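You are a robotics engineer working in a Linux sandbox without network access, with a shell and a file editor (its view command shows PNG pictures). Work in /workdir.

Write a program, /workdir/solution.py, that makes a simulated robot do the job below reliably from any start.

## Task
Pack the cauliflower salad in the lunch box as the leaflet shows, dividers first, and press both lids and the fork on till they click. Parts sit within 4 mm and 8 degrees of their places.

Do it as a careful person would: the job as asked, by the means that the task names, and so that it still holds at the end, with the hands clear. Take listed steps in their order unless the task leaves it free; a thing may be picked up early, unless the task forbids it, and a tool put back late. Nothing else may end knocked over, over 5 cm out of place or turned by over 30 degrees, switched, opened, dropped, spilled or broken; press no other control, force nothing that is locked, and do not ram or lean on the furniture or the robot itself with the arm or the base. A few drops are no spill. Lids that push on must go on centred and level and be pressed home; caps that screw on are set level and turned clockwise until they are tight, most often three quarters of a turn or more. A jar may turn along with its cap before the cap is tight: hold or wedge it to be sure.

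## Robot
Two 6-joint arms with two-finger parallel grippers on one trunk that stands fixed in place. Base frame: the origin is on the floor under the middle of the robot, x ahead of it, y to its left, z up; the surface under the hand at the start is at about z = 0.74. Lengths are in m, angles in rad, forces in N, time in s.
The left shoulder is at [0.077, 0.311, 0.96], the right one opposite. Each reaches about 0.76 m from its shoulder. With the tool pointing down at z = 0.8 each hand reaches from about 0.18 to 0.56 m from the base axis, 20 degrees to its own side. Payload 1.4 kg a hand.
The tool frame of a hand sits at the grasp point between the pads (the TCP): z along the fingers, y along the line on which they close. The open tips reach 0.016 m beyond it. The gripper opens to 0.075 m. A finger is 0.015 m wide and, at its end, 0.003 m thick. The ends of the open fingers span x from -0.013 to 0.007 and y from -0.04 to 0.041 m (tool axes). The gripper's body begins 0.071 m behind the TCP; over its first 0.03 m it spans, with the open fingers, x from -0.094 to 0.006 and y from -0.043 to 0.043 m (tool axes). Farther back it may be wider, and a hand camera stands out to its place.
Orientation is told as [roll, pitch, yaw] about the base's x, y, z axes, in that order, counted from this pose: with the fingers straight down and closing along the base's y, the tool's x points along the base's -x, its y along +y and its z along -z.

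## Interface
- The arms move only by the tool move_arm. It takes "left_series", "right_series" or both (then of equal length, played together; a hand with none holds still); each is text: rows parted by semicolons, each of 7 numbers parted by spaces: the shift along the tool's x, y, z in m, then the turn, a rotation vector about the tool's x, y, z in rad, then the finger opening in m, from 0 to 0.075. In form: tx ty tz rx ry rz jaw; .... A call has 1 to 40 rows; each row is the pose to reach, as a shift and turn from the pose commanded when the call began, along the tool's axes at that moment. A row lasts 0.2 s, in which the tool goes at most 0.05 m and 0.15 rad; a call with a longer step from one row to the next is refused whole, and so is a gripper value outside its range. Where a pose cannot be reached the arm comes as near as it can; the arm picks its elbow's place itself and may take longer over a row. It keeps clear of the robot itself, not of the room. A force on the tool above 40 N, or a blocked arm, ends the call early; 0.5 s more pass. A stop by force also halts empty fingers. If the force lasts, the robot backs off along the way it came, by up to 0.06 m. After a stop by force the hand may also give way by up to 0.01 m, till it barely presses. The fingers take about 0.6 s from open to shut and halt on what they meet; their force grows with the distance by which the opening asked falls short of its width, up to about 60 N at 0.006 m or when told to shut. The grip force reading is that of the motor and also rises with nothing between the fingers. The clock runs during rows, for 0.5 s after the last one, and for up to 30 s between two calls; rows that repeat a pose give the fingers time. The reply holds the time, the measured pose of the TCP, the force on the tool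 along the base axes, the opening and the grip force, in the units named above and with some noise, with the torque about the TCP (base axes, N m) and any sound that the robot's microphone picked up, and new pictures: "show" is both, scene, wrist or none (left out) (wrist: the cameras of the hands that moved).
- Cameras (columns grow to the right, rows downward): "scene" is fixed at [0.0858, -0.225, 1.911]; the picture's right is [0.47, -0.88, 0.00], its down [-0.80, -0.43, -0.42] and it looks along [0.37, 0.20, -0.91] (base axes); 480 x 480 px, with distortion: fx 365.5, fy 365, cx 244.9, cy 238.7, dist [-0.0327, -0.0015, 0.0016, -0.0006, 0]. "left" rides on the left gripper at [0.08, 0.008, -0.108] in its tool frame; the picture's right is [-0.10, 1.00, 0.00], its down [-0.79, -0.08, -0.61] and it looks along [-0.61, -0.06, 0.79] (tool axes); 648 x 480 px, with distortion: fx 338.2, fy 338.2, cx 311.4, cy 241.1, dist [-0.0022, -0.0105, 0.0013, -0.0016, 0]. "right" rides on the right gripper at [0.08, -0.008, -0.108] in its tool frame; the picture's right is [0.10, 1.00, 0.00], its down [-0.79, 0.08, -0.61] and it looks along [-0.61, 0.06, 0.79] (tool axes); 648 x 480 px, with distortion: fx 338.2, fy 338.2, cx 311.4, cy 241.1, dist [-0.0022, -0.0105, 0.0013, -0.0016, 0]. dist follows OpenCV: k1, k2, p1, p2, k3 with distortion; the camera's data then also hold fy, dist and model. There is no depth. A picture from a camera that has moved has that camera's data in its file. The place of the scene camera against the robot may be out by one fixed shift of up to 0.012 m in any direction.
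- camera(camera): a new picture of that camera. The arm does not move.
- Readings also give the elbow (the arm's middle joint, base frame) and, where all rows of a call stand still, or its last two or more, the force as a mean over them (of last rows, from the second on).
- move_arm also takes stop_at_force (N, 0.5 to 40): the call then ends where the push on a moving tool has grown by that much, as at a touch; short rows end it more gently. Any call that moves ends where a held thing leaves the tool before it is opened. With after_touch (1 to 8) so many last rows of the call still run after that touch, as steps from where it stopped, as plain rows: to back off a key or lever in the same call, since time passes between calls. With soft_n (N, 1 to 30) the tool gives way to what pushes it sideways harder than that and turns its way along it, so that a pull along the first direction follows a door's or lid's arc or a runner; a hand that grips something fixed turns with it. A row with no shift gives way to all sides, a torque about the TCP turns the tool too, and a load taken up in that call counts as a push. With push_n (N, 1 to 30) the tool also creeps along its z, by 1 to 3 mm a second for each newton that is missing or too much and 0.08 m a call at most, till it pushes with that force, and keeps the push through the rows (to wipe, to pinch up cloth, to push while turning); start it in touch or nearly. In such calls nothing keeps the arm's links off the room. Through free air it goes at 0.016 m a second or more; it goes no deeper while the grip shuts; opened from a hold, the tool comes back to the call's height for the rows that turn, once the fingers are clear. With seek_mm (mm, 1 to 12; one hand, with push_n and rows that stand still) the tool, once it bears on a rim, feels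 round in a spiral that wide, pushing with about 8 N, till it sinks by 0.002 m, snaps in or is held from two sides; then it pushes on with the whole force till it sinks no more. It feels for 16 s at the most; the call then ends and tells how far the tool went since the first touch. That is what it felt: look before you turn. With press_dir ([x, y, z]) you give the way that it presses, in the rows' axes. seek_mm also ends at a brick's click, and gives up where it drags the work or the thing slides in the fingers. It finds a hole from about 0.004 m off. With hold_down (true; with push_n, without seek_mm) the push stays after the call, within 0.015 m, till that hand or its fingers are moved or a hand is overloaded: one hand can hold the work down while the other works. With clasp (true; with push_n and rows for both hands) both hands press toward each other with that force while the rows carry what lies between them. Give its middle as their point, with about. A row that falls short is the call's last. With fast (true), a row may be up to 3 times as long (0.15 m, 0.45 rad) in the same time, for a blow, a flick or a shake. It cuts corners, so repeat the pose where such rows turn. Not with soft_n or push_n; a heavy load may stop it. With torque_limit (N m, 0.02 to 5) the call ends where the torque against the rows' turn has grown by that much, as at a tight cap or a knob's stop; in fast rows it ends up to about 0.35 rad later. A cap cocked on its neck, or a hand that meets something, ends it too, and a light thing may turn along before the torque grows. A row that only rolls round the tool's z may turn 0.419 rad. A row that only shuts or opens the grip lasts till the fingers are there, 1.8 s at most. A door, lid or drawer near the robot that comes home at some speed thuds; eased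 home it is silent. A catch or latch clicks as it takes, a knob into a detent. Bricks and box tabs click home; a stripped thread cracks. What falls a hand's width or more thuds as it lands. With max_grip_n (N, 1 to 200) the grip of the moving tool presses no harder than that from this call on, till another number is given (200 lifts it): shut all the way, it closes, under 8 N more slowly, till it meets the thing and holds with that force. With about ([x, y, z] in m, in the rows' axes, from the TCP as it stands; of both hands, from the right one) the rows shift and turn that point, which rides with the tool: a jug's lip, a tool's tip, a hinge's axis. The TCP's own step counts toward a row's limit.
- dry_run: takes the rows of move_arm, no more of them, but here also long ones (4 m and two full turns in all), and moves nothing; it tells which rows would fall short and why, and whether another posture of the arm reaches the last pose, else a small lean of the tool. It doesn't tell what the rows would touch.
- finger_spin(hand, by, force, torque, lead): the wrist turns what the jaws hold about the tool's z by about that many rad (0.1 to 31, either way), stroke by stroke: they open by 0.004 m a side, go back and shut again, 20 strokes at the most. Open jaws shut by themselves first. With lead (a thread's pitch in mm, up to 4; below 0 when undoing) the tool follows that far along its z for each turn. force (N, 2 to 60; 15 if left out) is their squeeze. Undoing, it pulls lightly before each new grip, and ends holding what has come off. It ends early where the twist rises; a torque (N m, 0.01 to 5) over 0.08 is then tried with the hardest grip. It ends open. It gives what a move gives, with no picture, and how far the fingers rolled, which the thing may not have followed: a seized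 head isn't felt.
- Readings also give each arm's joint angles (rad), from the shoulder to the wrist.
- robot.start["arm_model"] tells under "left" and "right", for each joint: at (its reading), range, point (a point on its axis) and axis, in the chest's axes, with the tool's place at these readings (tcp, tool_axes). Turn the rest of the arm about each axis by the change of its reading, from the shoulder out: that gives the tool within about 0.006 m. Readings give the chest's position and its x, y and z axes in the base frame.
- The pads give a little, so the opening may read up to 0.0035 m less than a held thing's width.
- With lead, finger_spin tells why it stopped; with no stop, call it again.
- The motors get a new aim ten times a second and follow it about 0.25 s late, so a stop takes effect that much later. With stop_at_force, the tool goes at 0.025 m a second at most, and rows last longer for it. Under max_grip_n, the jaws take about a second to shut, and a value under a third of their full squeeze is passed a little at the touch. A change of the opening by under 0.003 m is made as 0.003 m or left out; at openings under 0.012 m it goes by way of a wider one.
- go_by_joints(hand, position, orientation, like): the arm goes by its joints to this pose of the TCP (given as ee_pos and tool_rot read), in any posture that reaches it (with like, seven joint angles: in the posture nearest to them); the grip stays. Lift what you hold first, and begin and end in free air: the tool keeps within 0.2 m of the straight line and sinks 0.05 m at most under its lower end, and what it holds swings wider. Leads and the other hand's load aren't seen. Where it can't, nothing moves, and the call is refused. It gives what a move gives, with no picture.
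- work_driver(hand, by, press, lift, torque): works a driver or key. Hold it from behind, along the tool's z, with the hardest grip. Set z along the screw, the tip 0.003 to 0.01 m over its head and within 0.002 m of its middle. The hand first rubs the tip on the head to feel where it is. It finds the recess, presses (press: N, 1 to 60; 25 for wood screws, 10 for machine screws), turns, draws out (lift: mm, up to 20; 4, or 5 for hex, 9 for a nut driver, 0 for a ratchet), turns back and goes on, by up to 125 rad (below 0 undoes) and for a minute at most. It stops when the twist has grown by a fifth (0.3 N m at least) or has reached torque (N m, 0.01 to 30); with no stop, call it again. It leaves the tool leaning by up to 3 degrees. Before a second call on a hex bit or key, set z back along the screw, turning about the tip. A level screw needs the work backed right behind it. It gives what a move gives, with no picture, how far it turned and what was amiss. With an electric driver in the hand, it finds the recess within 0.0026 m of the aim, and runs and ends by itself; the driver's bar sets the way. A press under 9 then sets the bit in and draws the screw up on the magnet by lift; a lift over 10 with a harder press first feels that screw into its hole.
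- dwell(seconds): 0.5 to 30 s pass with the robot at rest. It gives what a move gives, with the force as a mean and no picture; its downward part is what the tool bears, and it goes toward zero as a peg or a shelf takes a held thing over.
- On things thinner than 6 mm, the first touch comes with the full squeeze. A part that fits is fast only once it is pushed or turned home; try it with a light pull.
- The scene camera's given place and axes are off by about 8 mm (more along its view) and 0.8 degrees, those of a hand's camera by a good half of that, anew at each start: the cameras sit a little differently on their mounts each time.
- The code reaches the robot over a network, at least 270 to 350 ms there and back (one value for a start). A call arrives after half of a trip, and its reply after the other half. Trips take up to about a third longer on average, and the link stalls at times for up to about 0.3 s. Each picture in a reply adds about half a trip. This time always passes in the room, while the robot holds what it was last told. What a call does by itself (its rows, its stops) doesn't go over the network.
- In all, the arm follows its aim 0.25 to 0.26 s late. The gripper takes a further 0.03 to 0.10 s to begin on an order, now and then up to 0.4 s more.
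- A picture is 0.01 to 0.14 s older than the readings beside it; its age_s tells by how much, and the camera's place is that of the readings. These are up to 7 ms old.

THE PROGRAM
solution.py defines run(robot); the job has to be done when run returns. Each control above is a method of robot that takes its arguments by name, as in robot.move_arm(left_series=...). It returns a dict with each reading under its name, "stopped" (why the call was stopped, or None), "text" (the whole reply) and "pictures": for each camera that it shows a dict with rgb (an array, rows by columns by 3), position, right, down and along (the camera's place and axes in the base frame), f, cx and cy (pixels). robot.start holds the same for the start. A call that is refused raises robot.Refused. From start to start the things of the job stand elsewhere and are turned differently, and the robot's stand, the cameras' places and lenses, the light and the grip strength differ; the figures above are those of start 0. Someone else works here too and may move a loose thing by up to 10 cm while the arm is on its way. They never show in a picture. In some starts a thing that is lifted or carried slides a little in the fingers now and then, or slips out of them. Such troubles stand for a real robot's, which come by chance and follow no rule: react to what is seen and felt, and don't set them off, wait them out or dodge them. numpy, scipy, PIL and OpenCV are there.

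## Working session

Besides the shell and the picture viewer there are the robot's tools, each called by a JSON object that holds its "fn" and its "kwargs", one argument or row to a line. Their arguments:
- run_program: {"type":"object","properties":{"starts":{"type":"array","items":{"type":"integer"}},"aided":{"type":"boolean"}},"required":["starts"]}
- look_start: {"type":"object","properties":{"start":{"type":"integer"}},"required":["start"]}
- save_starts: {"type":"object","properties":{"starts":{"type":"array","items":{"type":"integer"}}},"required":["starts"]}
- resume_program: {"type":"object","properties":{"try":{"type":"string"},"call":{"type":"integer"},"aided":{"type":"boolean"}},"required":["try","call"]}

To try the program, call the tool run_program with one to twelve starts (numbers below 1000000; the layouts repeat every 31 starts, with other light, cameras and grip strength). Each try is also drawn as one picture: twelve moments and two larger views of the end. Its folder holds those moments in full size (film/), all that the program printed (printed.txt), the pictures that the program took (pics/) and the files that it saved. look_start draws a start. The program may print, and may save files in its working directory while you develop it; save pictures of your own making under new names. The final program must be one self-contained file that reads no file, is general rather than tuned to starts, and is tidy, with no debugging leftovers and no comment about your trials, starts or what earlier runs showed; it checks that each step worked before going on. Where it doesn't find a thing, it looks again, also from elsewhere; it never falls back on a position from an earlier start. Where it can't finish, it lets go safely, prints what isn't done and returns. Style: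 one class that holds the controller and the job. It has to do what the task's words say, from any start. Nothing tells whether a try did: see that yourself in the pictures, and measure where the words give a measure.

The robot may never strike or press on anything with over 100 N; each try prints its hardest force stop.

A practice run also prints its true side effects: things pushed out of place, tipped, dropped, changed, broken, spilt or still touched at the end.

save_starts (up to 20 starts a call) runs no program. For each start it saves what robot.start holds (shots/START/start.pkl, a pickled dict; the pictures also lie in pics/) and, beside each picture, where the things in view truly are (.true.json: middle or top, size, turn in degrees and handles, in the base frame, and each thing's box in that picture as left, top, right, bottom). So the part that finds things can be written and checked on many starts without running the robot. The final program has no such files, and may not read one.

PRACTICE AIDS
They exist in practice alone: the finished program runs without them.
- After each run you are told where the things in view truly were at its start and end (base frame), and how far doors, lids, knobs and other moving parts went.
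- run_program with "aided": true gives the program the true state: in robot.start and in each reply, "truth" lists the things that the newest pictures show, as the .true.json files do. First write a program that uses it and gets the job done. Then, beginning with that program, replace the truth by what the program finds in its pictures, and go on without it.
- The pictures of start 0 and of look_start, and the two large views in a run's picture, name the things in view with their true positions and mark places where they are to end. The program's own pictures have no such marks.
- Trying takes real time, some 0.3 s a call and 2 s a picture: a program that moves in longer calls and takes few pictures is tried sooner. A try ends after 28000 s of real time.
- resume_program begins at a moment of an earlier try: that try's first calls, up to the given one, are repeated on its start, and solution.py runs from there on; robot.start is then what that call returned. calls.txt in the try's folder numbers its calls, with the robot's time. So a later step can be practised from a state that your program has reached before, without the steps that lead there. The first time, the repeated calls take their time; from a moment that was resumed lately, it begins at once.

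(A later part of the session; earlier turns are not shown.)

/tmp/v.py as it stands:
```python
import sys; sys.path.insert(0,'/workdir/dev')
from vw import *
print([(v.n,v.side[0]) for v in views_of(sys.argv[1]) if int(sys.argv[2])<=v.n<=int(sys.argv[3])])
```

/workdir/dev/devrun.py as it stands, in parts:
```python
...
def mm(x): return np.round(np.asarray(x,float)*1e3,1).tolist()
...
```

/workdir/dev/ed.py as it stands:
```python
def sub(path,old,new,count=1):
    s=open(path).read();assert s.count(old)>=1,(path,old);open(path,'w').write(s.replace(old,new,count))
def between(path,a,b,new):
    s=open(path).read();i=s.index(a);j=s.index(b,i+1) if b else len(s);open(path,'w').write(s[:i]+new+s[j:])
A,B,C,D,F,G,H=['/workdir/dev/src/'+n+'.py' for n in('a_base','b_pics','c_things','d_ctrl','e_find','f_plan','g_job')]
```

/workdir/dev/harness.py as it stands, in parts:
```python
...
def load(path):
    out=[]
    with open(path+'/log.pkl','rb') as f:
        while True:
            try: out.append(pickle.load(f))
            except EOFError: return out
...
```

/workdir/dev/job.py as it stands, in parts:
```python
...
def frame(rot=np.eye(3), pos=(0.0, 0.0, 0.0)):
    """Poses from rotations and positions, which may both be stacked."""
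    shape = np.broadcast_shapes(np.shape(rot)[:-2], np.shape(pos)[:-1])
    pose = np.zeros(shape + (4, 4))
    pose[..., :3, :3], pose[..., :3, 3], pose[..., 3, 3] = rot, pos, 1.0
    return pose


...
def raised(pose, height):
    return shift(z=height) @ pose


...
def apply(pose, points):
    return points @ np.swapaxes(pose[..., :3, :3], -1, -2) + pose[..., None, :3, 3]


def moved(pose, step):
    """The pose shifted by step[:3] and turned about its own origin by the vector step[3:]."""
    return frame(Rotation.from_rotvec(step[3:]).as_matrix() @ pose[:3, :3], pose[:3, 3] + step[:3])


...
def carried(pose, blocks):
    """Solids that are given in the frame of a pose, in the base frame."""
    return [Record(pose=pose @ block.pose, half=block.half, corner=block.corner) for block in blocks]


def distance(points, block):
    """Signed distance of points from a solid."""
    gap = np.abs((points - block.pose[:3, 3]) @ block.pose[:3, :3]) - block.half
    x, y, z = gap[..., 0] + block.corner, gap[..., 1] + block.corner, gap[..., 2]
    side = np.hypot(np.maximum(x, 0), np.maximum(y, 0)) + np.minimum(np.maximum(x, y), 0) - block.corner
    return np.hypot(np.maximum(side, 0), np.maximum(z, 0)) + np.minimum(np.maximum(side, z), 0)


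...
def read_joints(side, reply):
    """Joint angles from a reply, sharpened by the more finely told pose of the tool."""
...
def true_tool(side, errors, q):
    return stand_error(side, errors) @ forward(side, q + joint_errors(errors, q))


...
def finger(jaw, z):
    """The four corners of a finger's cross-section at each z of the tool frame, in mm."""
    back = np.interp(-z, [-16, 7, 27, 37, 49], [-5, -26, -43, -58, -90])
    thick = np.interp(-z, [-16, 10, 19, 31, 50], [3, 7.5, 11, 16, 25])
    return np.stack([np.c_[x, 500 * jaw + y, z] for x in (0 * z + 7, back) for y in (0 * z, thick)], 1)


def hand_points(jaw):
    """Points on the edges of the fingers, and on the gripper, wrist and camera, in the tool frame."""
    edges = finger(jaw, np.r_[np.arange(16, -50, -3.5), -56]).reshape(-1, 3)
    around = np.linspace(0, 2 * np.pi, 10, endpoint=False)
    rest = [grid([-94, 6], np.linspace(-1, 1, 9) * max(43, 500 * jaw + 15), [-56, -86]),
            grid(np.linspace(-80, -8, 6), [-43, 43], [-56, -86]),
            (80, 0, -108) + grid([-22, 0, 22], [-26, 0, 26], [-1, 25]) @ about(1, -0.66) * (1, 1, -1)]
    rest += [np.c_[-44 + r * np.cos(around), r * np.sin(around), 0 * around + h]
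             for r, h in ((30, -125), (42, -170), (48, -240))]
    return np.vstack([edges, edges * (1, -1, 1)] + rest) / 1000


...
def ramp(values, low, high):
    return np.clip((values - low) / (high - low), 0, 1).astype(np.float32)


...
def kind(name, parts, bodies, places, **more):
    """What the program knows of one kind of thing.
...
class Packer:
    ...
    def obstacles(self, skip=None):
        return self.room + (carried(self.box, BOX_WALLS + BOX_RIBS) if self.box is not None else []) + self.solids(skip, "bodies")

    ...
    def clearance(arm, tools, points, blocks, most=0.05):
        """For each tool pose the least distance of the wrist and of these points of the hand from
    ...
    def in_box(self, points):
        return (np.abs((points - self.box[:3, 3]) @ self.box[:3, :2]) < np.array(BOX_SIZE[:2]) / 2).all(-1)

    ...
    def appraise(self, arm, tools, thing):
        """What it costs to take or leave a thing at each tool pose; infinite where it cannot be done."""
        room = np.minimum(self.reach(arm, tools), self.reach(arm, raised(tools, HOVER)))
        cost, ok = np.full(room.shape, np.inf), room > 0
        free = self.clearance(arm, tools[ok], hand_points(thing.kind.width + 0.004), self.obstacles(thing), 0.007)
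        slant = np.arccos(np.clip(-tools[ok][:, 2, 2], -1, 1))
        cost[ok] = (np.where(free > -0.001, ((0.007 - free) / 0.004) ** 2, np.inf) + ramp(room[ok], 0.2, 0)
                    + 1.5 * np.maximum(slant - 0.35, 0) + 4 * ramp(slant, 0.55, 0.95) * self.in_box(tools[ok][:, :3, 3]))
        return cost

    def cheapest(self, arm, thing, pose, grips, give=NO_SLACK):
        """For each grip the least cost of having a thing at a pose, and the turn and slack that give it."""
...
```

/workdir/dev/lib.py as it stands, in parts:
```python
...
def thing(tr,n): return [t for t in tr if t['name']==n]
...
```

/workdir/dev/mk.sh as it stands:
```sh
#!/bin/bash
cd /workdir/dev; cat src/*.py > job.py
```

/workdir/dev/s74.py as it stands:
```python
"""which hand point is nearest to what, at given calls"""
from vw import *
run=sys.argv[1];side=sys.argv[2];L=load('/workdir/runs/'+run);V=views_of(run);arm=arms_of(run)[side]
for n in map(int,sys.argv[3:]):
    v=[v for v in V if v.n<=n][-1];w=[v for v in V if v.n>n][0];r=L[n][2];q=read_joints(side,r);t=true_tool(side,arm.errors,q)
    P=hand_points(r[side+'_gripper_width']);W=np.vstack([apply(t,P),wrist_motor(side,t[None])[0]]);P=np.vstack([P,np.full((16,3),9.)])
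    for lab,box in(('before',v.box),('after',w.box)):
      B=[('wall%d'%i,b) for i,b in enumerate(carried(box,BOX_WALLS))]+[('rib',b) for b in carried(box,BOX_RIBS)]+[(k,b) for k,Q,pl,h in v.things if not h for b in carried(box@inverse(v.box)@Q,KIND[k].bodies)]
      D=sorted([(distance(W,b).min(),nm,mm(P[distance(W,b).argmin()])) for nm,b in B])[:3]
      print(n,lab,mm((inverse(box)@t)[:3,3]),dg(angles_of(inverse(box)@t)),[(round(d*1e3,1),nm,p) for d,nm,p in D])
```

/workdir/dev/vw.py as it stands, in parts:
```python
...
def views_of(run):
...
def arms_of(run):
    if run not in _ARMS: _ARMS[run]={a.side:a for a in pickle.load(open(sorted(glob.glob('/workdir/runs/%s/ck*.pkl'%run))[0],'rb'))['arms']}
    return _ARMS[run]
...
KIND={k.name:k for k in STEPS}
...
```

View /workdir/dev/a.png

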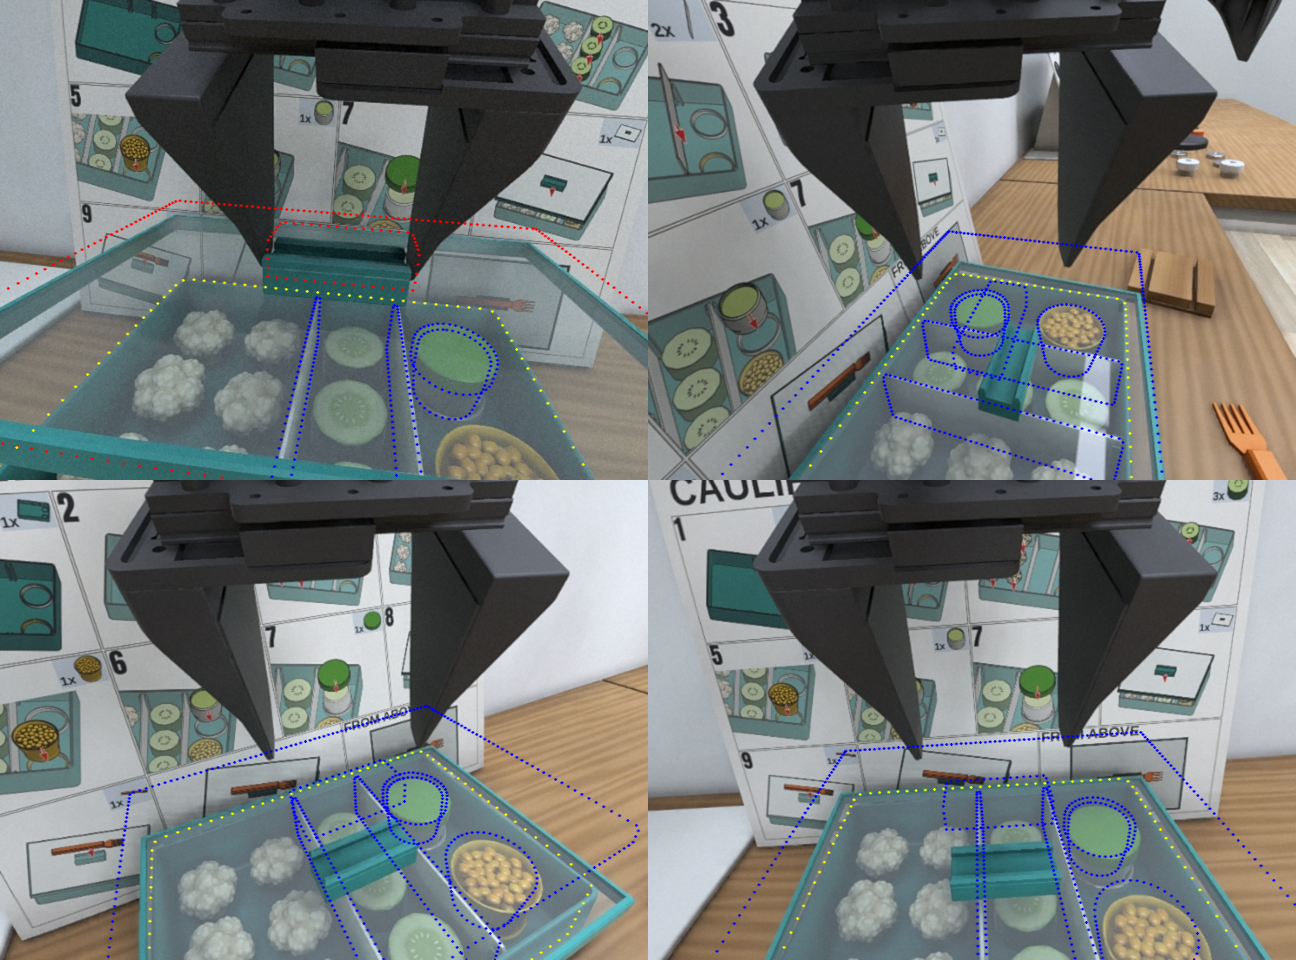

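```bash
cd /workdir; sed -n 30,75p runs/025_start33/printed.txt | cut -c1-200; OMP_NUM_THREADS=1 python /tmp/v.py 025_start33 165 275
```

```text
170   confirm floret 1 sc0.89 seen0.72 d [-0.1, 0.2, 0.0] e[2.9, 2.2, 1.3] t64/63
176   down [0.6, 0.2, 0.2] [0.1, 0.3, -0.4] att [23.0, 47.0, -6.0] F [1.0, 0.0, 3.0]
181   grip sc0.79 seen0.81 w 38.7 d [0.5, -0.0, 0.2] [-0.0, -0.1, -0.0] e[2.3, 0.7, 0.7] t0/3
193   down [8.1, -0.7, 8.3] [0.1, -2.9, 0.4] att [-120.0, -15.0, 11.0] F [5.0, -5.0, 7.0]
199   grip sc0.79 seen0.81 w 38.7 d [0.2, -0.0, 0.0] [-0.0, -0.0, -0.0] e[2.5, 2.6, 0.3] t2/4
204   grip sc0.83 seen0.79 w 38.7 d [0.1, -0.0, -0.0] [-0.0, -0.0, -0.0] e[2.4, 3.7, 0.9] t0/3
204   box sh0.38 seen0.27 d [-0.3, 0.8, 0.1] -0.0 z 0.6 e [-6.5, 3.4]
206   down [3.1, 0.0, 9.1] [0.7, -1.4, 0.5] att [-122.0, -15.0, 11.0] F [-4.0, 3.0, 5.0]
211   PUT FAILED
213   grip sc0.81 seen0.84 w 38.7 d [0.1, -0.1, -0.0] [-0.0, -0.0, -0.0] e[1.8, 2.4, 0.5] t0/4
230   down [3.6, -3.0, 10.9] [0.6, -2.1, 1.5] att [-138.0, -15.0, 11.0] F [-10.0, 6.0, 6.0]
236   grip sc0.67 seen0.84 w 38.7 d [0.0, -0.1, 0.0] [-0.0, -0.0, -0.0] e[2.4, 1.8, 0.2] t1/4
241   grip sc0.66 seen0.85 w 38.7 d [-0.0, -0.0, 0.1] [-0.0, 0.0, -0.0] e[1.8, 1.8, -0.3] t0/3
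244   grip sc0.68 seen0.85 w 38.7 d [-0.1, -0.1, -0.1] [-0.0, 0.0, -0.0] e[1.9, 0.9, -0.2] t1/5
247   down [4.1, -1.9, 7.6] [-0.8, -1.8, -0.2] att [-137.0, -15.0, 11.0] F [3.0, -4.0, 8.0]
252   PUT FAILED
254   grip sc0.73 seen0.85 w 38.7 d [0.0, -0.0, 0.1] [-0.0, -0.0, -0.0] e[1.4, 1.6, 1.0] t0/5
262   down [0.8, -1.5, 1.9] [-0.1, 0.2, -0.5] att [-165.0, -15.0, 11.0] F [0.0, -0.0, 2.0]
264 STUDY floret [ 0.33 -0.1 ]
272   studied [0.91] e[-0.5, 0.3, -0.2] t0/0
272 PICK floret [0.367 0.406] left cost4.0 direct
275   confirm floret 1 sc0.99 seen1.00 d [1.4, 0.8, 0.1] e[2.5, 2.2, -0.3] t0/0
284   down [-0.2, 0.5, -0.3] [-0.1, 0.4, 0.1] att [105.0, 7.0, -26.0] F [0.0, 1.0, 2.0]
288   grip sc0.74 seen0.79 w 34.6 d [-1.1, -0.0, -1.0] [0.0, 0.1, -0.0] e[2.1, -0.2, -2.7] t0/2
298   down [0.2, 0.3, -0.2] [0.3, -0.2, -0.2] att [75.0, 8.0, -25.0] F [-0.0, 1.0, 2.0]
298   let go est[0.2, 0.4, 1.3] t0 F [-0.0, 1.0, 2.0]
301   confirm floret 1 sc0.98 seen0.86 d [-1.4, -0.2, -0.0] est[-1.4, -0.2, -0.0] t0 TRUE[-1.0, -0.3, 0.3] t0
301 PICK floret [0.6   0.519] left cost3.6 direct
303   confirm floret 1 sc0.86 seen1.00 d [0.4, 0.2, 0.1] e[2.8, 0.9, -0.1] t0/0
313   down [-1.5, -0.7, -0.6] [0.3, 1.1, 0.7] att [30.0, 30.0, -11.0] F [-9.0, -4.0, 2.0]
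318   grip sc0.71 seen0.72 w 37.4 d [0.3, 0.0, 0.1] [-0.0, -0.1, 0.0] e[0.1, 1.2, -0.9] t0/1
325   down [-0.9, 0.3, -1.3] [-0.8, 0.1, 0.2] att [-90.0, 30.0, -12.0] F [1.0, 0.0, 2.0]
326   let go est[-0.1, -0.1, 0.1] t1 F [1.0, -0.0, 2.0]
329   confirm floret 1 sc0.93 seen0.56 d [-0.3, -2.2, 0.2] est[-0.3, -2.2, 0.2] t0 TRUE[-0.2, -1.8, 0.3] t0
329 PICK floret [0.53  0.531] left cost3.1 direct
331   confirm floret 1 sc0.98 seen1.00 d [-1.4, 0.6, 0.0] e[1.1, 2.4, -0.4] t0/0
338   down [-1.0, 0.1, -1.9] [0.3, 1.1, 0.3] att [-75.0, -7.0, 11.0] F [0.0, -0.0, 2.0]
343   grip sc0.84 seen0.65 w 37.1 d [0.0, 0.0, -0.1] [0.0, -0.0, -0.0] e[-0.2, 1.6, -1.8] t0/0
352   down [2.5, -0.6, 1.8] [-0.2, -0.6, 0.2] att [90.0, -8.0, 12.0] F [-8.0, 3.0, 1.0]
356   let go est[1.1, 1.0, 1.9] t0 F [-6.0, 2.0, 1.0]
359   confirm floret 1 sc0.99 seen1.00 d [1.3, 0.9, 0.0] est[1.3, 0.9, 0.0] t0 TRUE[1.2, 1.0, 0.3] t0
359 PICK floret [0.668 0.515] left cost3.1 [0.39 0.06]
361   confirm floret 1 sc0.83 seen1.00 d [-0.5, 0.4, 0.0] e[2.0, 1.2, -0.6] t0/0
371   down [0.9, 0.6, -0.3] [0.3, -0.2, 0.8] att [-0.0, 45.0, 0.0] F [-8.0, -3.0, 2.0]
375   grip sc0.75 seen0.75 w 37.8 d [0.0, 0.0, 0.1] [-0.0, 0.0, 0.0] e[1.3, 0.6, -0.1] t0/1
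381   down [0.5, -0.9, 0.0] [0.2, 0.6, 0.3] att [0.0, 45.0, -0.0] F [0.0, -0.0, 3.0]
[(168, 'l'), (170, 'l'), (181, 'l'), (188, 'l'), (191, 'l'), (199, 'l'), (204, 'l'), (213, 'l'), (219, 'l'), (223, 'l'), (228, 'l'), (236, 'l'), (241, 'l'), (244, 'l'), (254, 'l'), (268, 'r'), (270, 'r'), (272, 'r'), (275, 'l')]
```

```bash
cd /workdir; OMP_NUM_THREADS=1 python dev/s74.py 025_start33 left 193 206 230 247
cat > dev/s75.py <<'E'
"""clearance along the vertical below a blocked pose"""
from vw import *
run=sys.argv[1];side=sys.argv[2];L=load('/workdir/runs/'+run);V=views_of(run);arm=arms_of(run)[side]
for n,d in ((193,(8.1,-.7,8.3,.1,-2.9,.4)),(230,(3.6,-3,10.9,.6,-2.1,1.5))):
    v=[v for v in V if v.n<=n][-1];r=L[n][2];q=read_joints(side,r);t=true_tool(side,arm.errors,q)
    goal=moved(t,-np.r_[np.array(d[:3])/1e3,np.radians(d[3:])])
    P=hand_points(.044);box=v.box
    B=[('wall%d'%i,b) for i,b in enumerate(carried(box,BOX_WALLS))]+[('rib',b) for b in carried(box,BOX_RIBS)]+[(k,b) for k,Q,pl,h in v.things if not h for b in carried(Q,KIND[k].bodies)]
    for h in np.arange(0,.03,.002):
        W=apply(raised(goal,h),P)
        D=sorted([(distance(W,b).min(),nm,mm(P[distance(W,b).argmin()])) for nm,b in B])[:2]
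        print(n,mm(h),[(round(d*1e3,1),nm,p) for d,nm,p in D])
E
OMP_NUM_THREADS=1 python dev/s75.py 025_start33 left
```

```text
193 before [56.7, 36.8, 49.4] [-118.7, -16.8, 14.2] [(np.float64(-1.0), 'divider', [-17.8, 19.3, 2.0]), (np.float64(-1.0), 'wall0', [7.0, 19.3, 12.5]), (np.float64(-0.0), 'rib', [-11.4, 23.6, 9.0])]
193 after [56.7, 36.6, 49.3] [-118.8, -16.8, 14.2] [(np.float64(-1.1), 'divider', [-17.8, 19.3, 2.0]), (np.float64(-0.9), 'wall0', [7.0, 19.3, 9.0]), (np.float64(-0.3), 'rib', [-11.4, 23.6, 9.0])]
206 before [51.4, 36.8, 48.5] [-119.4, -16.6, 12.3] [(np.float64(-1.0), 'divider', [-17.8, 19.3, 2.0]), (np.float64(-0.2), 'wall0', [7.0, 22.3, 16.0]), (np.float64(3.8), 'rib', [-11.4, 23.6, 9.0])]
206 after [51.4, 36.8, 48.5] [-119.4, -16.6, 12.3] [(np.float64(-1.0), 'divider', [-17.8, 19.3, 2.0]), (np.float64(-0.2), 'wall0', [7.0, 22.3, 16.0]), (np.float64(3.8), 'rib', [-11.4, 23.6, 9.0])]
230 before [53.3, 37.6, 50.3] [-133.0, -17.2, 12.4] [(np.float64(-0.9), 'divider', [-17.8, 19.3, 2.0]), (np.float64(-0.5), 'wall0', [7.0, 22.3, 16.0]), (np.float64(3.4), 'rib', [-5.0, 22.3, 16.0])]
230 after [52.7, 37.3, 50.4] [-133.1, -17.2, 12.5] [(np.float64(-0.8), 'divider', [-17.8, 19.3, 2.0]), (np.float64(0.1), 'wall0', [7.0, 22.3, 16.0]), (np.float64(3.4), 'rib', [-5.0, 22.3, 16.0])]
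247 before [54.2, 37.4, 49.1] [-134.4, -16.2, 13.6] [(np.float64(-1.2), 'divider', [-17.8, 19.3, 2.0]), (np.float64(-1.1), 'wall0', [7.0, 22.3, 16.0]), (np.float64(2.4), 'rib', [-5.0, 22.3, 16.0])]
247 after [54.0, 38.1, 48.7] [-134.4, -16.2, 13.5] [(np.float64(-1.1), 'divider', [-17.8, 19.3, 2.0]), (np.float64(-0.9), 'wall0', [7.0, 22.3, 16.0]), (np.float64(3.1), 'rib', [-5.0, 22.3, 16.0])]
193 0.0 [(np.float64(-1.4), 'divider', [-14.6, 26.8, 5.5]), (np.float64(0.6), 'wall0', [7.0, 25.0, 16.0])]
193 2.0 [(np.float64(-1.4), 'divider', [-14.6, 26.8, 5.5]), (np.float64(0.6), 'wall0', [7.0, 25.0, 16.0])]
193 4.0 [(np.float64(-1.4), 'divider', [-14.6, 26.8, 5.5]), (np.float64(0.6), 'wall0', [7.0, 25.0, 16.0])]
193 6.0 [(np.float64(-1.4), 'divider', [-14.6, 26.8, 5.5]), (np.float64(0.6), 'wall0', [7.0, 25.0, 16.0])]
193 8.0 [(np.float64(-1.4), 'divider', [-14.6, 26.8, 5.5]), (np.float64(0.7), 'wall0', [7.0, 25.0, 16.0])]
193 10.0 [(np.float64(-0.7), 'divider', [-14.6, 26.8, 5.5]), (np.float64(0.7), 'wall0', [7.0, 25.0, 16.0])]
193 12.0 [(np.float64(0.7), 'wall0', [7.0, 25.0, 16.0]), (np.float64(1.3), 'divider', [-14.6, 26.8, 5.5])]
193 14.0 [(np.float64(0.7), 'wall0', [7.0, 25.0, 16.0]), (np.float64(2.2), 'divider', [-11.4, 26.2, 9.0])]
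193 16.0 [(np.float64(0.7), 'wall0', [7.0, 25.0, 16.0]), (np.float64(3.4), 'divider', [-11.4, 26.2, 9.0])]
193 18.0 [(np.float64(1.0), 'wall0', [7.0, 25.0, 16.0]), (np.float64(5.1), 'divider', [-11.4, 26.2, 9.0])]
193 20.0 [(np.float64(2.8), 'wall0', [7.0, 25.0, 16.0]), (np.float64(6.9), 'divider', [-8.2, 25.6, 12.5])]
193 22.0 [(np.float64(4.7), 'wall0', [7.0, 25.0, 16.0]), (np.float64(8.2), 'divider', [-8.2, 25.6, 12.5])]
193 24.0 [(np.float64(6.7), 'wall0', [7.0, 25.0, 16.0]), (np.float64(9.8), 'divider', [-8.2, 25.6, 12.5])]
193 26.0 [(np.float64(8.5), 'wall0', [-5.0, 25.0, 16.0]), (np.float64(11.5), 'divider', [-8.2, 25.6, 12.5])]
193 28.0 [(np.float64(9.9), 'wall0', [-5.0, 25.0, 16.0]), (np.float64(13.1), 'divider', [-5.0, 25.0, 16.0])]
230 0.0 [(np.float64(-1.1), 'divider', [-14.6, 26.8, 5.5]), (np.float64(2.0), 'wall0', [7.0, 25.0, 16.0])]
230 2.0 [(np.float64(-1.1), 'divider', [-14.6, 26.8, 5.5]), (np.float64(2.1), 'wall0', [7.0, 25.0, 16.0])]
230 4.0 [(np.float64(-1.1), 'divider', [-14.6, 26.8, 5.5]), (np.float64(2.1), 'wall0', [7.0, 25.0, 16.0])]
230 6.0 [(np.float64(-1.1), 'divider', [-14.6, 26.8, 5.5]), (np.float64(2.1), 'wall0', [7.0, 25.0, 16.0])]
230 8.0 [(np.float64(-1.1), 'divider', [-14.6, 26.8, 5.5]), (np.float64(2.1), 'wall0', [7.0, 25.0, 16.0])]
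230 10.0 [(np.float64(-1.1), 'divider', [-14.6, 26.8, 5.5]), (np.float64(2.1), 'wall0', [7.0, 25.0, 16.0])]
230 12.0 [(np.float64(-0.6), 'divider', [-14.6, 26.8, 5.5]), (np.float64(2.1), 'wall0', [7.0, 25.0, 16.0])]
230 14.0 [(np.float64(0.9), 'divider', [-11.4, 26.2, 9.0]), (np.float64(2.1), 'wall0', [7.0, 25.0, 16.0])]
230 16.0 [(np.float64(1.2), 'divider', [-11.4, 26.2, 9.0]), (np.float64(2.1), 'wall0', [7.0, 25.0, 16.0])]
230 18.0 [(np.float64(2.1), 'wall0', [7.0, 25.0, 16.0]), (np.float64(3.0), 'divider', [-11.4, 26.2, 9.0])]
230 20.0 [(np.float64(2.3), 'wall0', [7.0, 25.0, 16.0]), (np.float64(4.3), 'divider', [-8.2, 25.6, 12.5])]
230 22.0 [(np.float64(3.5), 'wall0', [7.0, 25.0, 16.0]), (np.float64(5.6), 'divider', [-8.2, 25.6, 12.5])]
230 24.0 [(np.float64(5.3), 'wall0', [7.0, 25.0, 16.0]), (np.float64(7.3), 'divider', [-8.2, 25.6, 12.5])]
230 26.0 [(np.float64(7.2), 'wall0', [7.0, 25.0, 16.0]), (np.float64(8.6), 'divider', [-5.0, 25.0, 16.0])]
230 28.0 [(np.float64(9.1), 'wall0', [7.0, 25.0, 16.0]), (np.float64(10.1), 'divider', [-5.0, 25.0, 16.0])]
```

```bash
cd /workdir; cat dev/s38.py; ls dev/*.py | tr '\n' ' '; ls shots | tr '\n' ' '; ls runs | tr '\n' ' '
```

```text
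from data import *
import json
KN={'raw floret':FLORET,'cucumber chunk':CUCUMBER,'sweet corn cup':CORN_CUP,'dressing pot':POT,'dressing pot lid':POT_LID,'lunch box lid':BOX_LID,'picnic fork':FORK,'divider':DIVIDER}
for st in [int(a) for a in sys.argv[1:]] or RUNS:
    S,V=bviews(st,'survey','first');p=Packer.__new__(Packer);p.box=S['box'];p.things=[];p.room=[];p.arms=S['arms'];p.left,p.right=p.arms
    p.find_board(V);p.detect(V);print('start',st,p.box[:2,3]);t0=time.time()
    for kind in STEPS:
        o=[]
        for _ in range(3*len(kind.places)):
            if all(t.place is not None for t in p.things if t.kind is kind):break
            th,i=p.next_move(kind);leg=p.plan(th,i)
            if leg is None: o.append('NONE %s'%th.pose[:2,3]);th.place=i;th.pose=p.box@kind.places[i];continue
            tgt=p.box@kind.places[i] if leg.spot is None else leg.spot
            c,v=p.cheapest(leg.arm,th,tgt,leg.hold[None],kind.slack if leg.spot is None else kind.table_slack);T=tgt@v[0]@leg.hold
            cl=p.clearance(leg.arm,T[None],hand_points(kind.width+.004),p.obstacles([th]))[0];h,l,r=angles_of(T)
            if leg.spot is None: o.append('%s%.1f(c%.1f l%.0f r%.0f d%.0f)'%(leg.arm.side[0],leg.cost,cl*1e3,np.degrees(l),np.degrees(r),v[0][2,3]*1e3));th.place=i
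            else: o.append('%s>'%leg.arm.side[0])
            th.pose=tgt
        print('   ',kind.name[:9],' '.join(o))
    print('    t',int(time.time()-t0))
dev/cal9.py dev/collect.py dev/data.py dev/devrun.py dev/e_.py dev/ed.py dev/harness.py dev/job.py dev/job_old.py dev/kin0.py dev/leaf.py dev/leaf2.py dev/leaf3.py dev/leaf4.py dev/lib.py dev/plot.py dev/rp.py dev/s1.py dev/s10.py dev/s11.py dev/s12.py dev/s13.py dev/s14.py dev/s15.py dev/s16.py dev/s17.py dev/s18.py dev/s19.py dev/s2.py dev/s20.py dev/s21.py dev/s22.py dev/s23.py dev/s24.py dev/s25.py dev/s26.py dev/s27.py dev/s28.py dev/s29.py dev/s3.py dev/s30.py dev/s31.py dev/s32.py dev/s33.py dev/s34.py dev/s35.py dev/s36.py dev/s37.py dev/s38.py dev/s39.py dev/s4.py dev/s40.py dev/s41.py dev/s42.py dev/s43.py dev/s44.py dev/s45.py dev/s46.py dev/s47.py dev/s48.py dev/s49.py dev/s5.py dev/s50.py dev/s51.py dev/s52.py dev/s53.py dev/s54.py dev/s55.py dev/s56.py dev/s57.py dev/s58.py dev/s59.py dev/s6.py dev/s60.py dev/s61.py dev/s62.py dev/s63.py dev/s64.py dev/s65.py dev/s66.py dev/s67.py dev/s68.py dev/s69.py dev/s7.py dev/s70.py dev/s71.py dev/s72.py dev/s73.py dev/s74.py dev/s75.py dev/s8.py dev/s9.py dev/sol_job.py dev/t1.py dev/t2.py dev/t3.py dev/t4.py dev/t5.py dev/t6.py dev/t7.py dev/t8.py dev/t9.py dev/vis.py dev/vw.py 0 1 10 11 2 3 4 5 6 7 8 9 002_start1 003_start1 004_start11 004_start4 004_start9 005_start9 006_start4 006_start9 007_start4 007_start9 008_start9 009_start1 010_start0 010_start2 011_start1 011_start10 011_start11 011_start3 011_start4 011_start5 011_start6 011_start7 011_start8 011_start9 012_start31 013_start40 014_start40 015_start40 016_start39 017_start40 018_start40 019_start40 020_start40 021_start40 022_start40 023_start40 024_start31 024_start32 024_start33 024_start34 025_start33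 025_start34 025_start35 025_start36 
```

```bash
cd /workdir/dev; cat data.py; cat > e_.py <<'E'
from ed import *
sub(F,'''        cost[ok] = (np.where(free > -0.001, ((0.007 - free) / 0.004) ** 2, np.inf) + ramp(room[ok], 0.2, 0)
                    + 1.5''','''        cost[ok] = (np.where(free > -0.0005, ((0.007 - free) / 0.004) ** 2 + 8 * ramp(free, 0.0012, 0.0002), np.inf)
                    + ramp(room[ok], 0.2, 0) + 1.5''')
s=open('s38.py').read().replace('p.obstacles([th])','p.obstacles(th)').replace('p.things=[];','p.things=[];p.refuted=[];')
open('s38.py','w').write(s)
E
python e_.py; cd ..; (OMP_NUM_THREADS=1 timeout 550 python dev/s38.py > /tmp/old.txt 2>&1 &) ; sleep 8; dev/mk.sh; OMP_NUM_THREADS=1 timeout 550 python dev/s38.py > /tmp/new.txt 2>&1; sleep 5; grep -E "start|floret|cucum|NONE|Error" /tmp/old.txt | cut -c1-230; echo; grep -E "start|floret|cucum|NONE|Error" /tmp/new.txt | cut -c1-230
```

```text
from job import *
from harness import *
import glob
RUNS={st:(glob.glob(f'/workdir/runs/01[01]_start{st}'))[0] for st in range(12) if st not in(4,7)}
def state(st): return pickle.load(open(RUNS[st]+'/state.pkl','rb'))
def named(S,n): return [t for t in S['true'] if t['name']==n]
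def mkview(pic,arm,q):
    im=pic['rgb'].astype(np.float32)
    v=Record(arm=arm,q=q,image=im,pose=Packer.camera_pose(arm,arm.errors,q),focal=np.array([pic['f'],pic['fy']]),centre=np.array([pic['cx'],pic['cy']]),dist=np.array(pic['dist']),colours={})
    v.core=gripper_mask(v,true_mount(arm.mount,arm.errors),.075);v.gripper=np.float32(cv2.dilate(v.core,disc(2)));return v
def views(R,tag):
    S=pickle.load(open(R+'/state.pkl','rb'));L=load(R);out=[]
    for n,t,s,q,m in S['shots']:
        if t.startswith(tag):
            v=mkview(decode(L[n][2])['pictures'][s],[a for a in S['arms'] if a.side==s][0],q);v.tag=t;v.n=n;out.append(v)
    return S,out
def crop(v,centre,size=(100,75),sc=4,pts=(),img=None,cols=((255,0,255),(255,255,0),(0,0,255),(255,0,0))):
    c=np.rint(project(v,np.array(centre)[None])[0]-np.array(size)/2) if len(centre)==3 else np.rint(np.array(centre)-np.array(size)/2)
    M=np.array([[sc,0,(-c[0]+.5)*sc-.5],[0,sc,(-c[1]+.5)*sc-.5]])
    im=cv2.warpAffine(np.clip(v.image if img is None else img,0,255).astype(np.uint8),M,(size[0]*sc,size[1]*sc),flags=cv2.INTER_CUBIC)
    if im.ndim==2: im=np.dstack([im]*3)
    for P,col in zip(pts,cols*9):
        if len(P)==0: continue
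        for u in (project(v,P) if P.shape[1]==3 else P):
            x,y=np.rint(M@np.r_[u,1]).astype(int)
            if 0<=x<im.shape[1] and 0<=y<im.shape[0]: cv2.circle(im,(int(x),int(y)),1,col,-1)
    return im
def balance(V):
    for side in('left','right'):
        W=[v for v in V if v.arm.side==side]
        if not W: continue
        g=GRIPPER_GREY/np.mean([grey_of(v.image[cv2.erode(v.core,disc(20))>0]) for v in W[:20]],0)
        for v in W: v.image=np.minimum(v.image*g,255*g.min()).astype(np.float32);v.colours={};v.ceiling=255*g.min()
def bviews(st,*tags):
    S,V=views(RUNS[st],'');balance(V);return S,[v for v in V if v.tag.startswith(tags)]
def tpose(t):
    return level(*t['centre'][:2],t['centre'][2]-t['size'][2]/2,np.radians(t['yaw']))
    p.find_board(V);p.detect(V);print('start',st,p.box[:2,3]);t0=time.time()
AttributeError: 'Packer' object has no attribute 'refuted'

    p.find_board(V);p.detect(V);print('start',st,p.box[:2,3]);t0=time.time()
AttributeError: 'Packer' object has no attribute 'refuted'Traceback (most recent call last):
  File "/workdir/dev/e_.py", line 2, in <module>
    sub(F,'''        cost[ok] = (np.where(free > -0.001, ((0.007 - free) / 0.004) ** 2, np.inf) + ramp(room[ok], 0.2, 0)
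    ~~~^^^^^^^^^^^^^^^^^^^^^^^^^^^^^^^^^^^^^^^^^^^^^^^^^^^^^^^^^^^^^^^^^^^^^^^^^^^^^^^^^^^^^^^^^^^^^^^^^^^^^^^^^^^^^^^^^
                        + 1.5''','''        cost[ok] = (np.where(free > -0.0005, ((0.007 - free) / 0.004) ** 2 + 8 * ramp(free, 0.0012, 0.0002), np.inf)
                        ^^^^^^^^^^^^^^^^^^^^^^^^^^^^^^^^^^^^^^^^^^^^^^^^^^^^^^^^^^^^^^^^^^^^^^^^^^^^^^^^^^^^^^^^^^^^^^^^^^^^^^^^^^^^^^^^^^^^^^^^^^^^^^^^
                        + ramp(room[ok], 0.2, 0) + 1.5''')
                        ^^^^^^^^^^^^^^^^^^^^^^^^^^^^^^^^^^
  File "/workdir/dev/ed.py", line 2, in sub
    s=open(path).read();assert s.count(old)>=1,(path,old);open(path,'w').write(s.replace(old,new,count))
                               ^^^^^^^^^^^^^^^
AssertionError: ('/workdir/dev/src/e_find.py', '        cost[ok] = (np.where(free > -0.001, ((0.007 - free) / 0.004) ** 2, np.inf) + ramp(room[ok], 0.2, 0)\n                    + 1.5')
```

```bash
cd /workdir/dev; sed -i 's/^A,B,C,D,F,G,H=/A,B,C,D,E,F,G=/' ed.py; python e_.py; cd ..; (OMP_NUM_THREADS=1 timeout 550 python dev/s38.py > /tmp/old.txt 2>&1 &) ; sleep 8; dev/mk.sh; OMP_NUM_THREADS=1 timeout 550 python dev/s38.py > /tmp/new.txt 2>&1; sleep 5; grep -E "start|floret|cucum|NONE|Error" /tmp/old.txt | cut -c1-230; echo; diff /tmp/old.txt /tmp/new.txt | grep '^>' | cut -c1-230
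```

```text
start 0 [ 0.4961 -0.1647]
    floret r3.0(c0.9 l15 r-11 d5) r2.5(c0.9 l7 r-11 d0) r3.0(c0.7 l22 r11 d0) l3.9(c0.2 l22 r-11 d0) l> r0.2(c5.7 l22 r0 d0) l> r0.2(c5.4 l15 r-0 d0)
    cucumber  l> r1.1(c4.6 l15 r-11 d4) l> r1.1(c4.6 l15 r11 d4) l> r0.3(c4.8 l15 r-0 d0)
start 1 [0.4919 0.0365]
    floret l2.5(c0.9 l-0 r11 d0) l3.9(c2.2 l15 r-26 d0) l3.0(c0.7 l22 r-11 d0) l2.5(c0.9 l15 r-11 d0) l0.2(c5.4 l15 r0 d0) l2.0(c5.5 l37 r0 d0)
    cucumber  l1.1(c4.6 l15 r11 d4) l1.1(c4.6 l15 r-11 d4) l0.3(c4.8 l15 r0 d0)
start 2 [0.5034 0.0233]
    floret l2.5(c0.9 l7 r11 d0) l5.1(c-0.5 l-15 r11 d0) l2.6(c0.9 l15 r-11 d0) l3.5(c0.9 l-15 r11 d5) l0.2(c5.4 l15 r0 d0) l> l0.2(c5.4 l15 r0 d0)
    cucumber  l> l1.7(c4.0 l26 r12 d4) l1.7(c4.0 l26 r-12 d4) l0.9(c4.4 l30 r0 d0)
start 3 [ 0.4403 -0.1077]
    floret l2.5(c0.9 l15 r11 d0) l3.1(c0.7 l22 r11 d0) l> r2.4(c0.8 l-15 r0 d0) l2.8(c1.2 l-7 r0 d5) l0.2(c5.4 l15 r-0 d0) l0.6(c5.7 l30 r0 d0)
    cucumber  r1.1(c4.6 l15 r-11 d4) l> r1.1(c4.6 l15 r11 d4) l> r0.3(c4.8 l15 r-0 d0)
start 5 [ 0.4446 -0.1136]
    floret l2.5(c0.9 l15 r11 d0) l3.4(c0.7 l22 r11 d0) l> r2.4(c0.8 l-15 r0 d0) l3.2(c0.2 l-0 r-11 d0) l0.2(c5.4 l15 r0 d0) l0.4(c5.7 l22 r0 d0)
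    cucumber  r1.1(c4.6 l15 r-11 d4) l> r1.1(c4.6 l15 r11 d4) l> r0.3(c4.8 l15 r-0 d0)
start 6 [ 0.5021 -0.0297]
    floret l2.8(c0.9 l15 r11 d0) r3.3(c0.7 l22 r-11 d0) l3.0(c0.7 l22 r-11 d0) l3.6(c0.4 l30 r-11 d0) l0.2(c5.7 l22 r0 d0) l0.6(c5.7 l30 r0 d0)
    cucumber  l> r1.1(c4.6 l15 r-11 d4) l> r1.1(c4.6 l15 r11 d4) l> r0.3(c4.8 l15 r0 d0)
start 8 [ 0.4559 -0.0464]
    floret l2.5(c0.9 l-0 r11 d0) l2.5(c0.9 l15 r11 d0) l2.5(c0.9 l7 r-11 d0) l2.5(c0.9 l15 r-11 d0) l0.2(c5.4 l15 r0 d0) l0.6(c5.7 l30 r-0 d0)
    cucumber  l1.4(c4.2 l22 r12 d4) l> r1.1(c4.6 l15 r11 d4) l0.4(c4.7 l22 r0 d0)
start 9 [ 0.4445 -0.0764]
    floret l2.4(c0.8 l-15 r0 d0) l2.5(c0.9 l15 r11 d0) l2.5(c0.9 l15 r-11 d0) l2.5(c0.9 l15 r-11 d0) l0.2(c5.4 l15 r0 d0) l2.0(c5.5 l37 r0 d0)
    cucumber  l1.4(c4.2 l22 r12 d4) l2.1(c4.2 l29 r-12 d4) l> l0.5(c4.7 l22 r0 d0)
start 10 [ 0.4905 -0.0193]
    floret l5.0(c0.4 l-22 r6 d5) l3.0(c0.7 l22 r11 d0) l2.9(c0.9 l15 r-11 d0) l2.9(c1.2 l-7 r-0 d5) l1.3(c4.6 l30 r0 d5) l0.7(c5.7 l30 r0 d0)
    cucumber  r1.1(c4.6 l15 r-11 d4) l2.5(c4.2 l29 r-12 d10) l1.0(c4.4 l30 r0 d0)
start 11 [0.3851 0.0264]
    floret l2.5(c0.9 l-0 r11 d0) l2.5(c0.9 l15 r11 d0) l2.4(c0.8 l-15 r-0 d0) l2.5(c0.9 l15 r-11 d0) l0.2(c5.4 l15 r0 d0) l0.2(c5.4 l15 r0 d0)
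    cucumber  l1.2(c4.5 l18 r11 d4) l> l1.1(c4.6 l15 r-11 d4) l0.3(c4.8 l15 r0 d0)

>     floret r5.1(c1.4 l22 r26 d0) r3.0(c1.2 l-15 r-6 d5) r3.9(c1.7 l15 r26 d0) l> r3.5(c1.2 l-7 r0 d5) l> r0.2(c5.7 l22 r0 d0) l> r0.2(c5.4 l15 r-0 d0)
>     t 13
>     floret l4.3(c2.2 l15 r26 d0) l3.9(c2.2 l15 r-26 d0) l5.4(c1.5 l22 r26 d0) l2.5(c1.2 l-7 r0 d5) l0.2(c5.4 l15 r0 d0) l2.0(c5.5 l37 r0 d0)
>     dressing  l> r1.2(c5.3 l-15 r0 d0)
>     t 7
>     floret l4.1(c2.2 l15 r26 d0) l> l3.8(c2.2 l15 r-26 d0) l4.9(c0.9 l15 r-11 d0) l4.1(c2.1 l15 r-26 d0) l0.2(c5.4 l15 r0 d0) l> l0.2(c5.4 l15 r0 d0)
>     t 13
>     floret l3.7(c2.2 l15 r26 d0) l> r2.5(c1.2 l-7 r0 d5) l> r4.1(c1.7 l15 r26 d0) l2.8(c1.2 l-7 r0 d5) l0.2(c5.4 l15 r-0 d0) l0.6(c5.7 l30 r0 d0)
>     t 12
>     floret l3.8(c2.2 l15 r26 d0) l4.4(c2.0 l7 r26 d5) l> r4.1(c1.7 l15 r26 d0) l3.9(c2.1 l15 r-26 d0) l0.2(c5.4 l15 r0 d0) l0.4(c5.7 l22 r0 d0)
>     t 14
>     floret l4.2(c2.2 l15 r26 d0) l3.8(c2.2 l15 r-26 d0) r4.8(c1.2 l15 r26 d5) l4.6(c2.1 l15 r-26 d0) l0.2(c5.7 l22 r0 d0) l0.6(c5.7 l30 r0 d0)
>     t 13
>     floret l4.3(c2.2 l15 r26 d0) l4.2(c2.0 l7 r26 d5) l4.8(c0.9 l7 r-11 d0) l2.5(c1.2 l-7 r0 d5) l0.2(c5.4 l15 r0 d0) l0.6(c5.7 l30 r-0 d0)
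>     t 10
>     floret l4.2(c2.2 l15 r26 d0) r3.3(c1.2 l-15 r-6 d5) l4.8(c0.9 l15 r-11 d0) l2.5(c1.2 l-7 r-0 d5) l0.2(c5.4 l15 r0 d0) l2.0(c5.5 l37 r0 d0)
>     t 10
>     floret l> l3.7(c2.2 l15 r26 d0) l4.0(c2.2 l15 r-26 d0) l5.2(c0.9 l15 r-11 d0) l2.9(c1.2 l-7 r-0 d5) l1.3(c4.6 l30 r0 d5) l0.7(c5.7 l30 r0 d0)
>     t 8
>     floret l3.8(c2.2 l15 r26 d0) r3.8(c1.2 l-15 r-6 d5) l4.8(c0.9 l-7 r-11 d0) l2.5(c1.2 l-7 r-0 d5) l0.2(c5.4 l15 r0 d0) l0.2(c5.4 l15 r0 d0)
>     t 13
```

```bash
cd /workdir/dev; cat > e_.py <<'E'
from ed import *
between(F,"        free = self.clearance(arm, tools[ok], hand_points(thing.kind.width + 0.004)","        return cost\n\n    def cheapest",'''        tools, jaw, blocks = tools[ok], thing.kind.width + 0.004, self.obstacles(thing)
        free = self.clearance(arm, tools, hand_points(jaw), blocks, 0.007)
        tight = (free > -0.001) & (free < 0.002)
        free[tight] = self.clearance(arm, tools[tight], hand_points(jaw, spacing=0.5), blocks, 0.007)
        slant = np.arccos(np.clip(-tools[:, 2, 2], -1, 1))
        cost[ok] = (np.where(free > -0.001, ((0.007 - free) / 0.004) ** 2, np.inf) + ramp(room[ok], 0.2, 0)
                    + 1.5 * np.maximum(slant - 0.35, 0) + 4 * ramp(slant, 0.55, 0.95) * self.in_box(tools[:, :3, 3]))
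''')
sub(A,'''def hand_points(jaw):
    """Points on the edges of the fingers, and on the gripper, wrist and camera, in the tool frame."""
    edges = finger(jaw, np.r_[np.arange(16, -50, -3.5), -56]).reshape(-1, 3)''','''def hand_points(jaw, spacing=3.5):
    """Points on the edges of the fingers, so many mm apart, and on the gripper, wrist and camera, in
    the tool frame. Only closely spaced points show a thin wall that cuts through a finger."""
    edges = finger(jaw, np.r_[np.arange(16, -50, -spacing), -56]).reshape(-1, 3)''')
E
python e_.py; ./mk.sh; cd ..;  OMP_NUM_THREADS=1 timeout 550 python dev/s38.py > /tmp/new.txt 2>&1;  diff /tmp/old.txt /tmp/new.txt | grep -v '^---' | cut -c1-230
```

```text
10c10
<     t 11
>     t 13
20c20
<     t 5
>     t 6
23c23
<     floret l2.5(c0.9 l7 r11 d0) l5.1(c-0.5 l-15 r11 d0) l2.6(c0.9 l15 r-11 d0) l3.5(c0.9 l-15 r11 d5) l0.2(c5.4 l15 r0 d0) l> l0.2(c5.4 l15 r0 d0)
>     floret l2.5(c0.9 l7 r11 d0) l> l2.5(c0.9 l15 r11 d0) l2.6(c0.9 l15 r-11 d0) l3.6(c0.7 l22 r-11 d0) l0.2(c5.4 l15 r0 d0) l> l0.2(c5.4 l15 r0 d0)
30c30
<     t 8
>     t 12
33c33
<     floret l2.5(c0.9 l15 r11 d0) l3.1(c0.7 l22 r11 d0) l> r2.4(c0.8 l-15 r0 d0) l2.8(c1.2 l-7 r0 d5) l0.2(c5.4 l15 r-0 d0) l0.6(c5.7 l30 r0 d0)
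>     floret l2.5(c0.9 l15 r11 d0) l3.1(c0.7 l22 r11 d0) l> r2.4(c0.8 l-15 r0 d0) l2.9(c1.2 l-7 r0 d5) l0.2(c5.4 l15 r-0 d0) l0.6(c5.7 l30 r0 d0)
40c40
<     t 9
>     t 12
53c53
<     floret l2.8(c0.9 l15 r11 d0) r3.3(c0.7 l22 r-11 d0) l3.0(c0.7 l22 r-11 d0) l3.6(c0.4 l30 r-11 d0) l0.2(c5.7 l22 r0 d0) l0.6(c5.7 l30 r0 d0)
>     floret l2.8(c0.9 l15 r11 d0) r3.3(c0.7 l22 r-11 d0) l3.0(c0.7 l22 r-11 d0) l3.7(c0.9 l30 r-11 d5) l0.2(c5.7 l22 r0 d0) l0.6(c5.7 l30 r0 d0)
60c60
<     t 10
>     t 13
70c70
<     t 8
>     t 11
80c80
<     t 8
>     t 10
90c90
<     t 5
>     t 6
100c100
<     t 9
>     t 12
```

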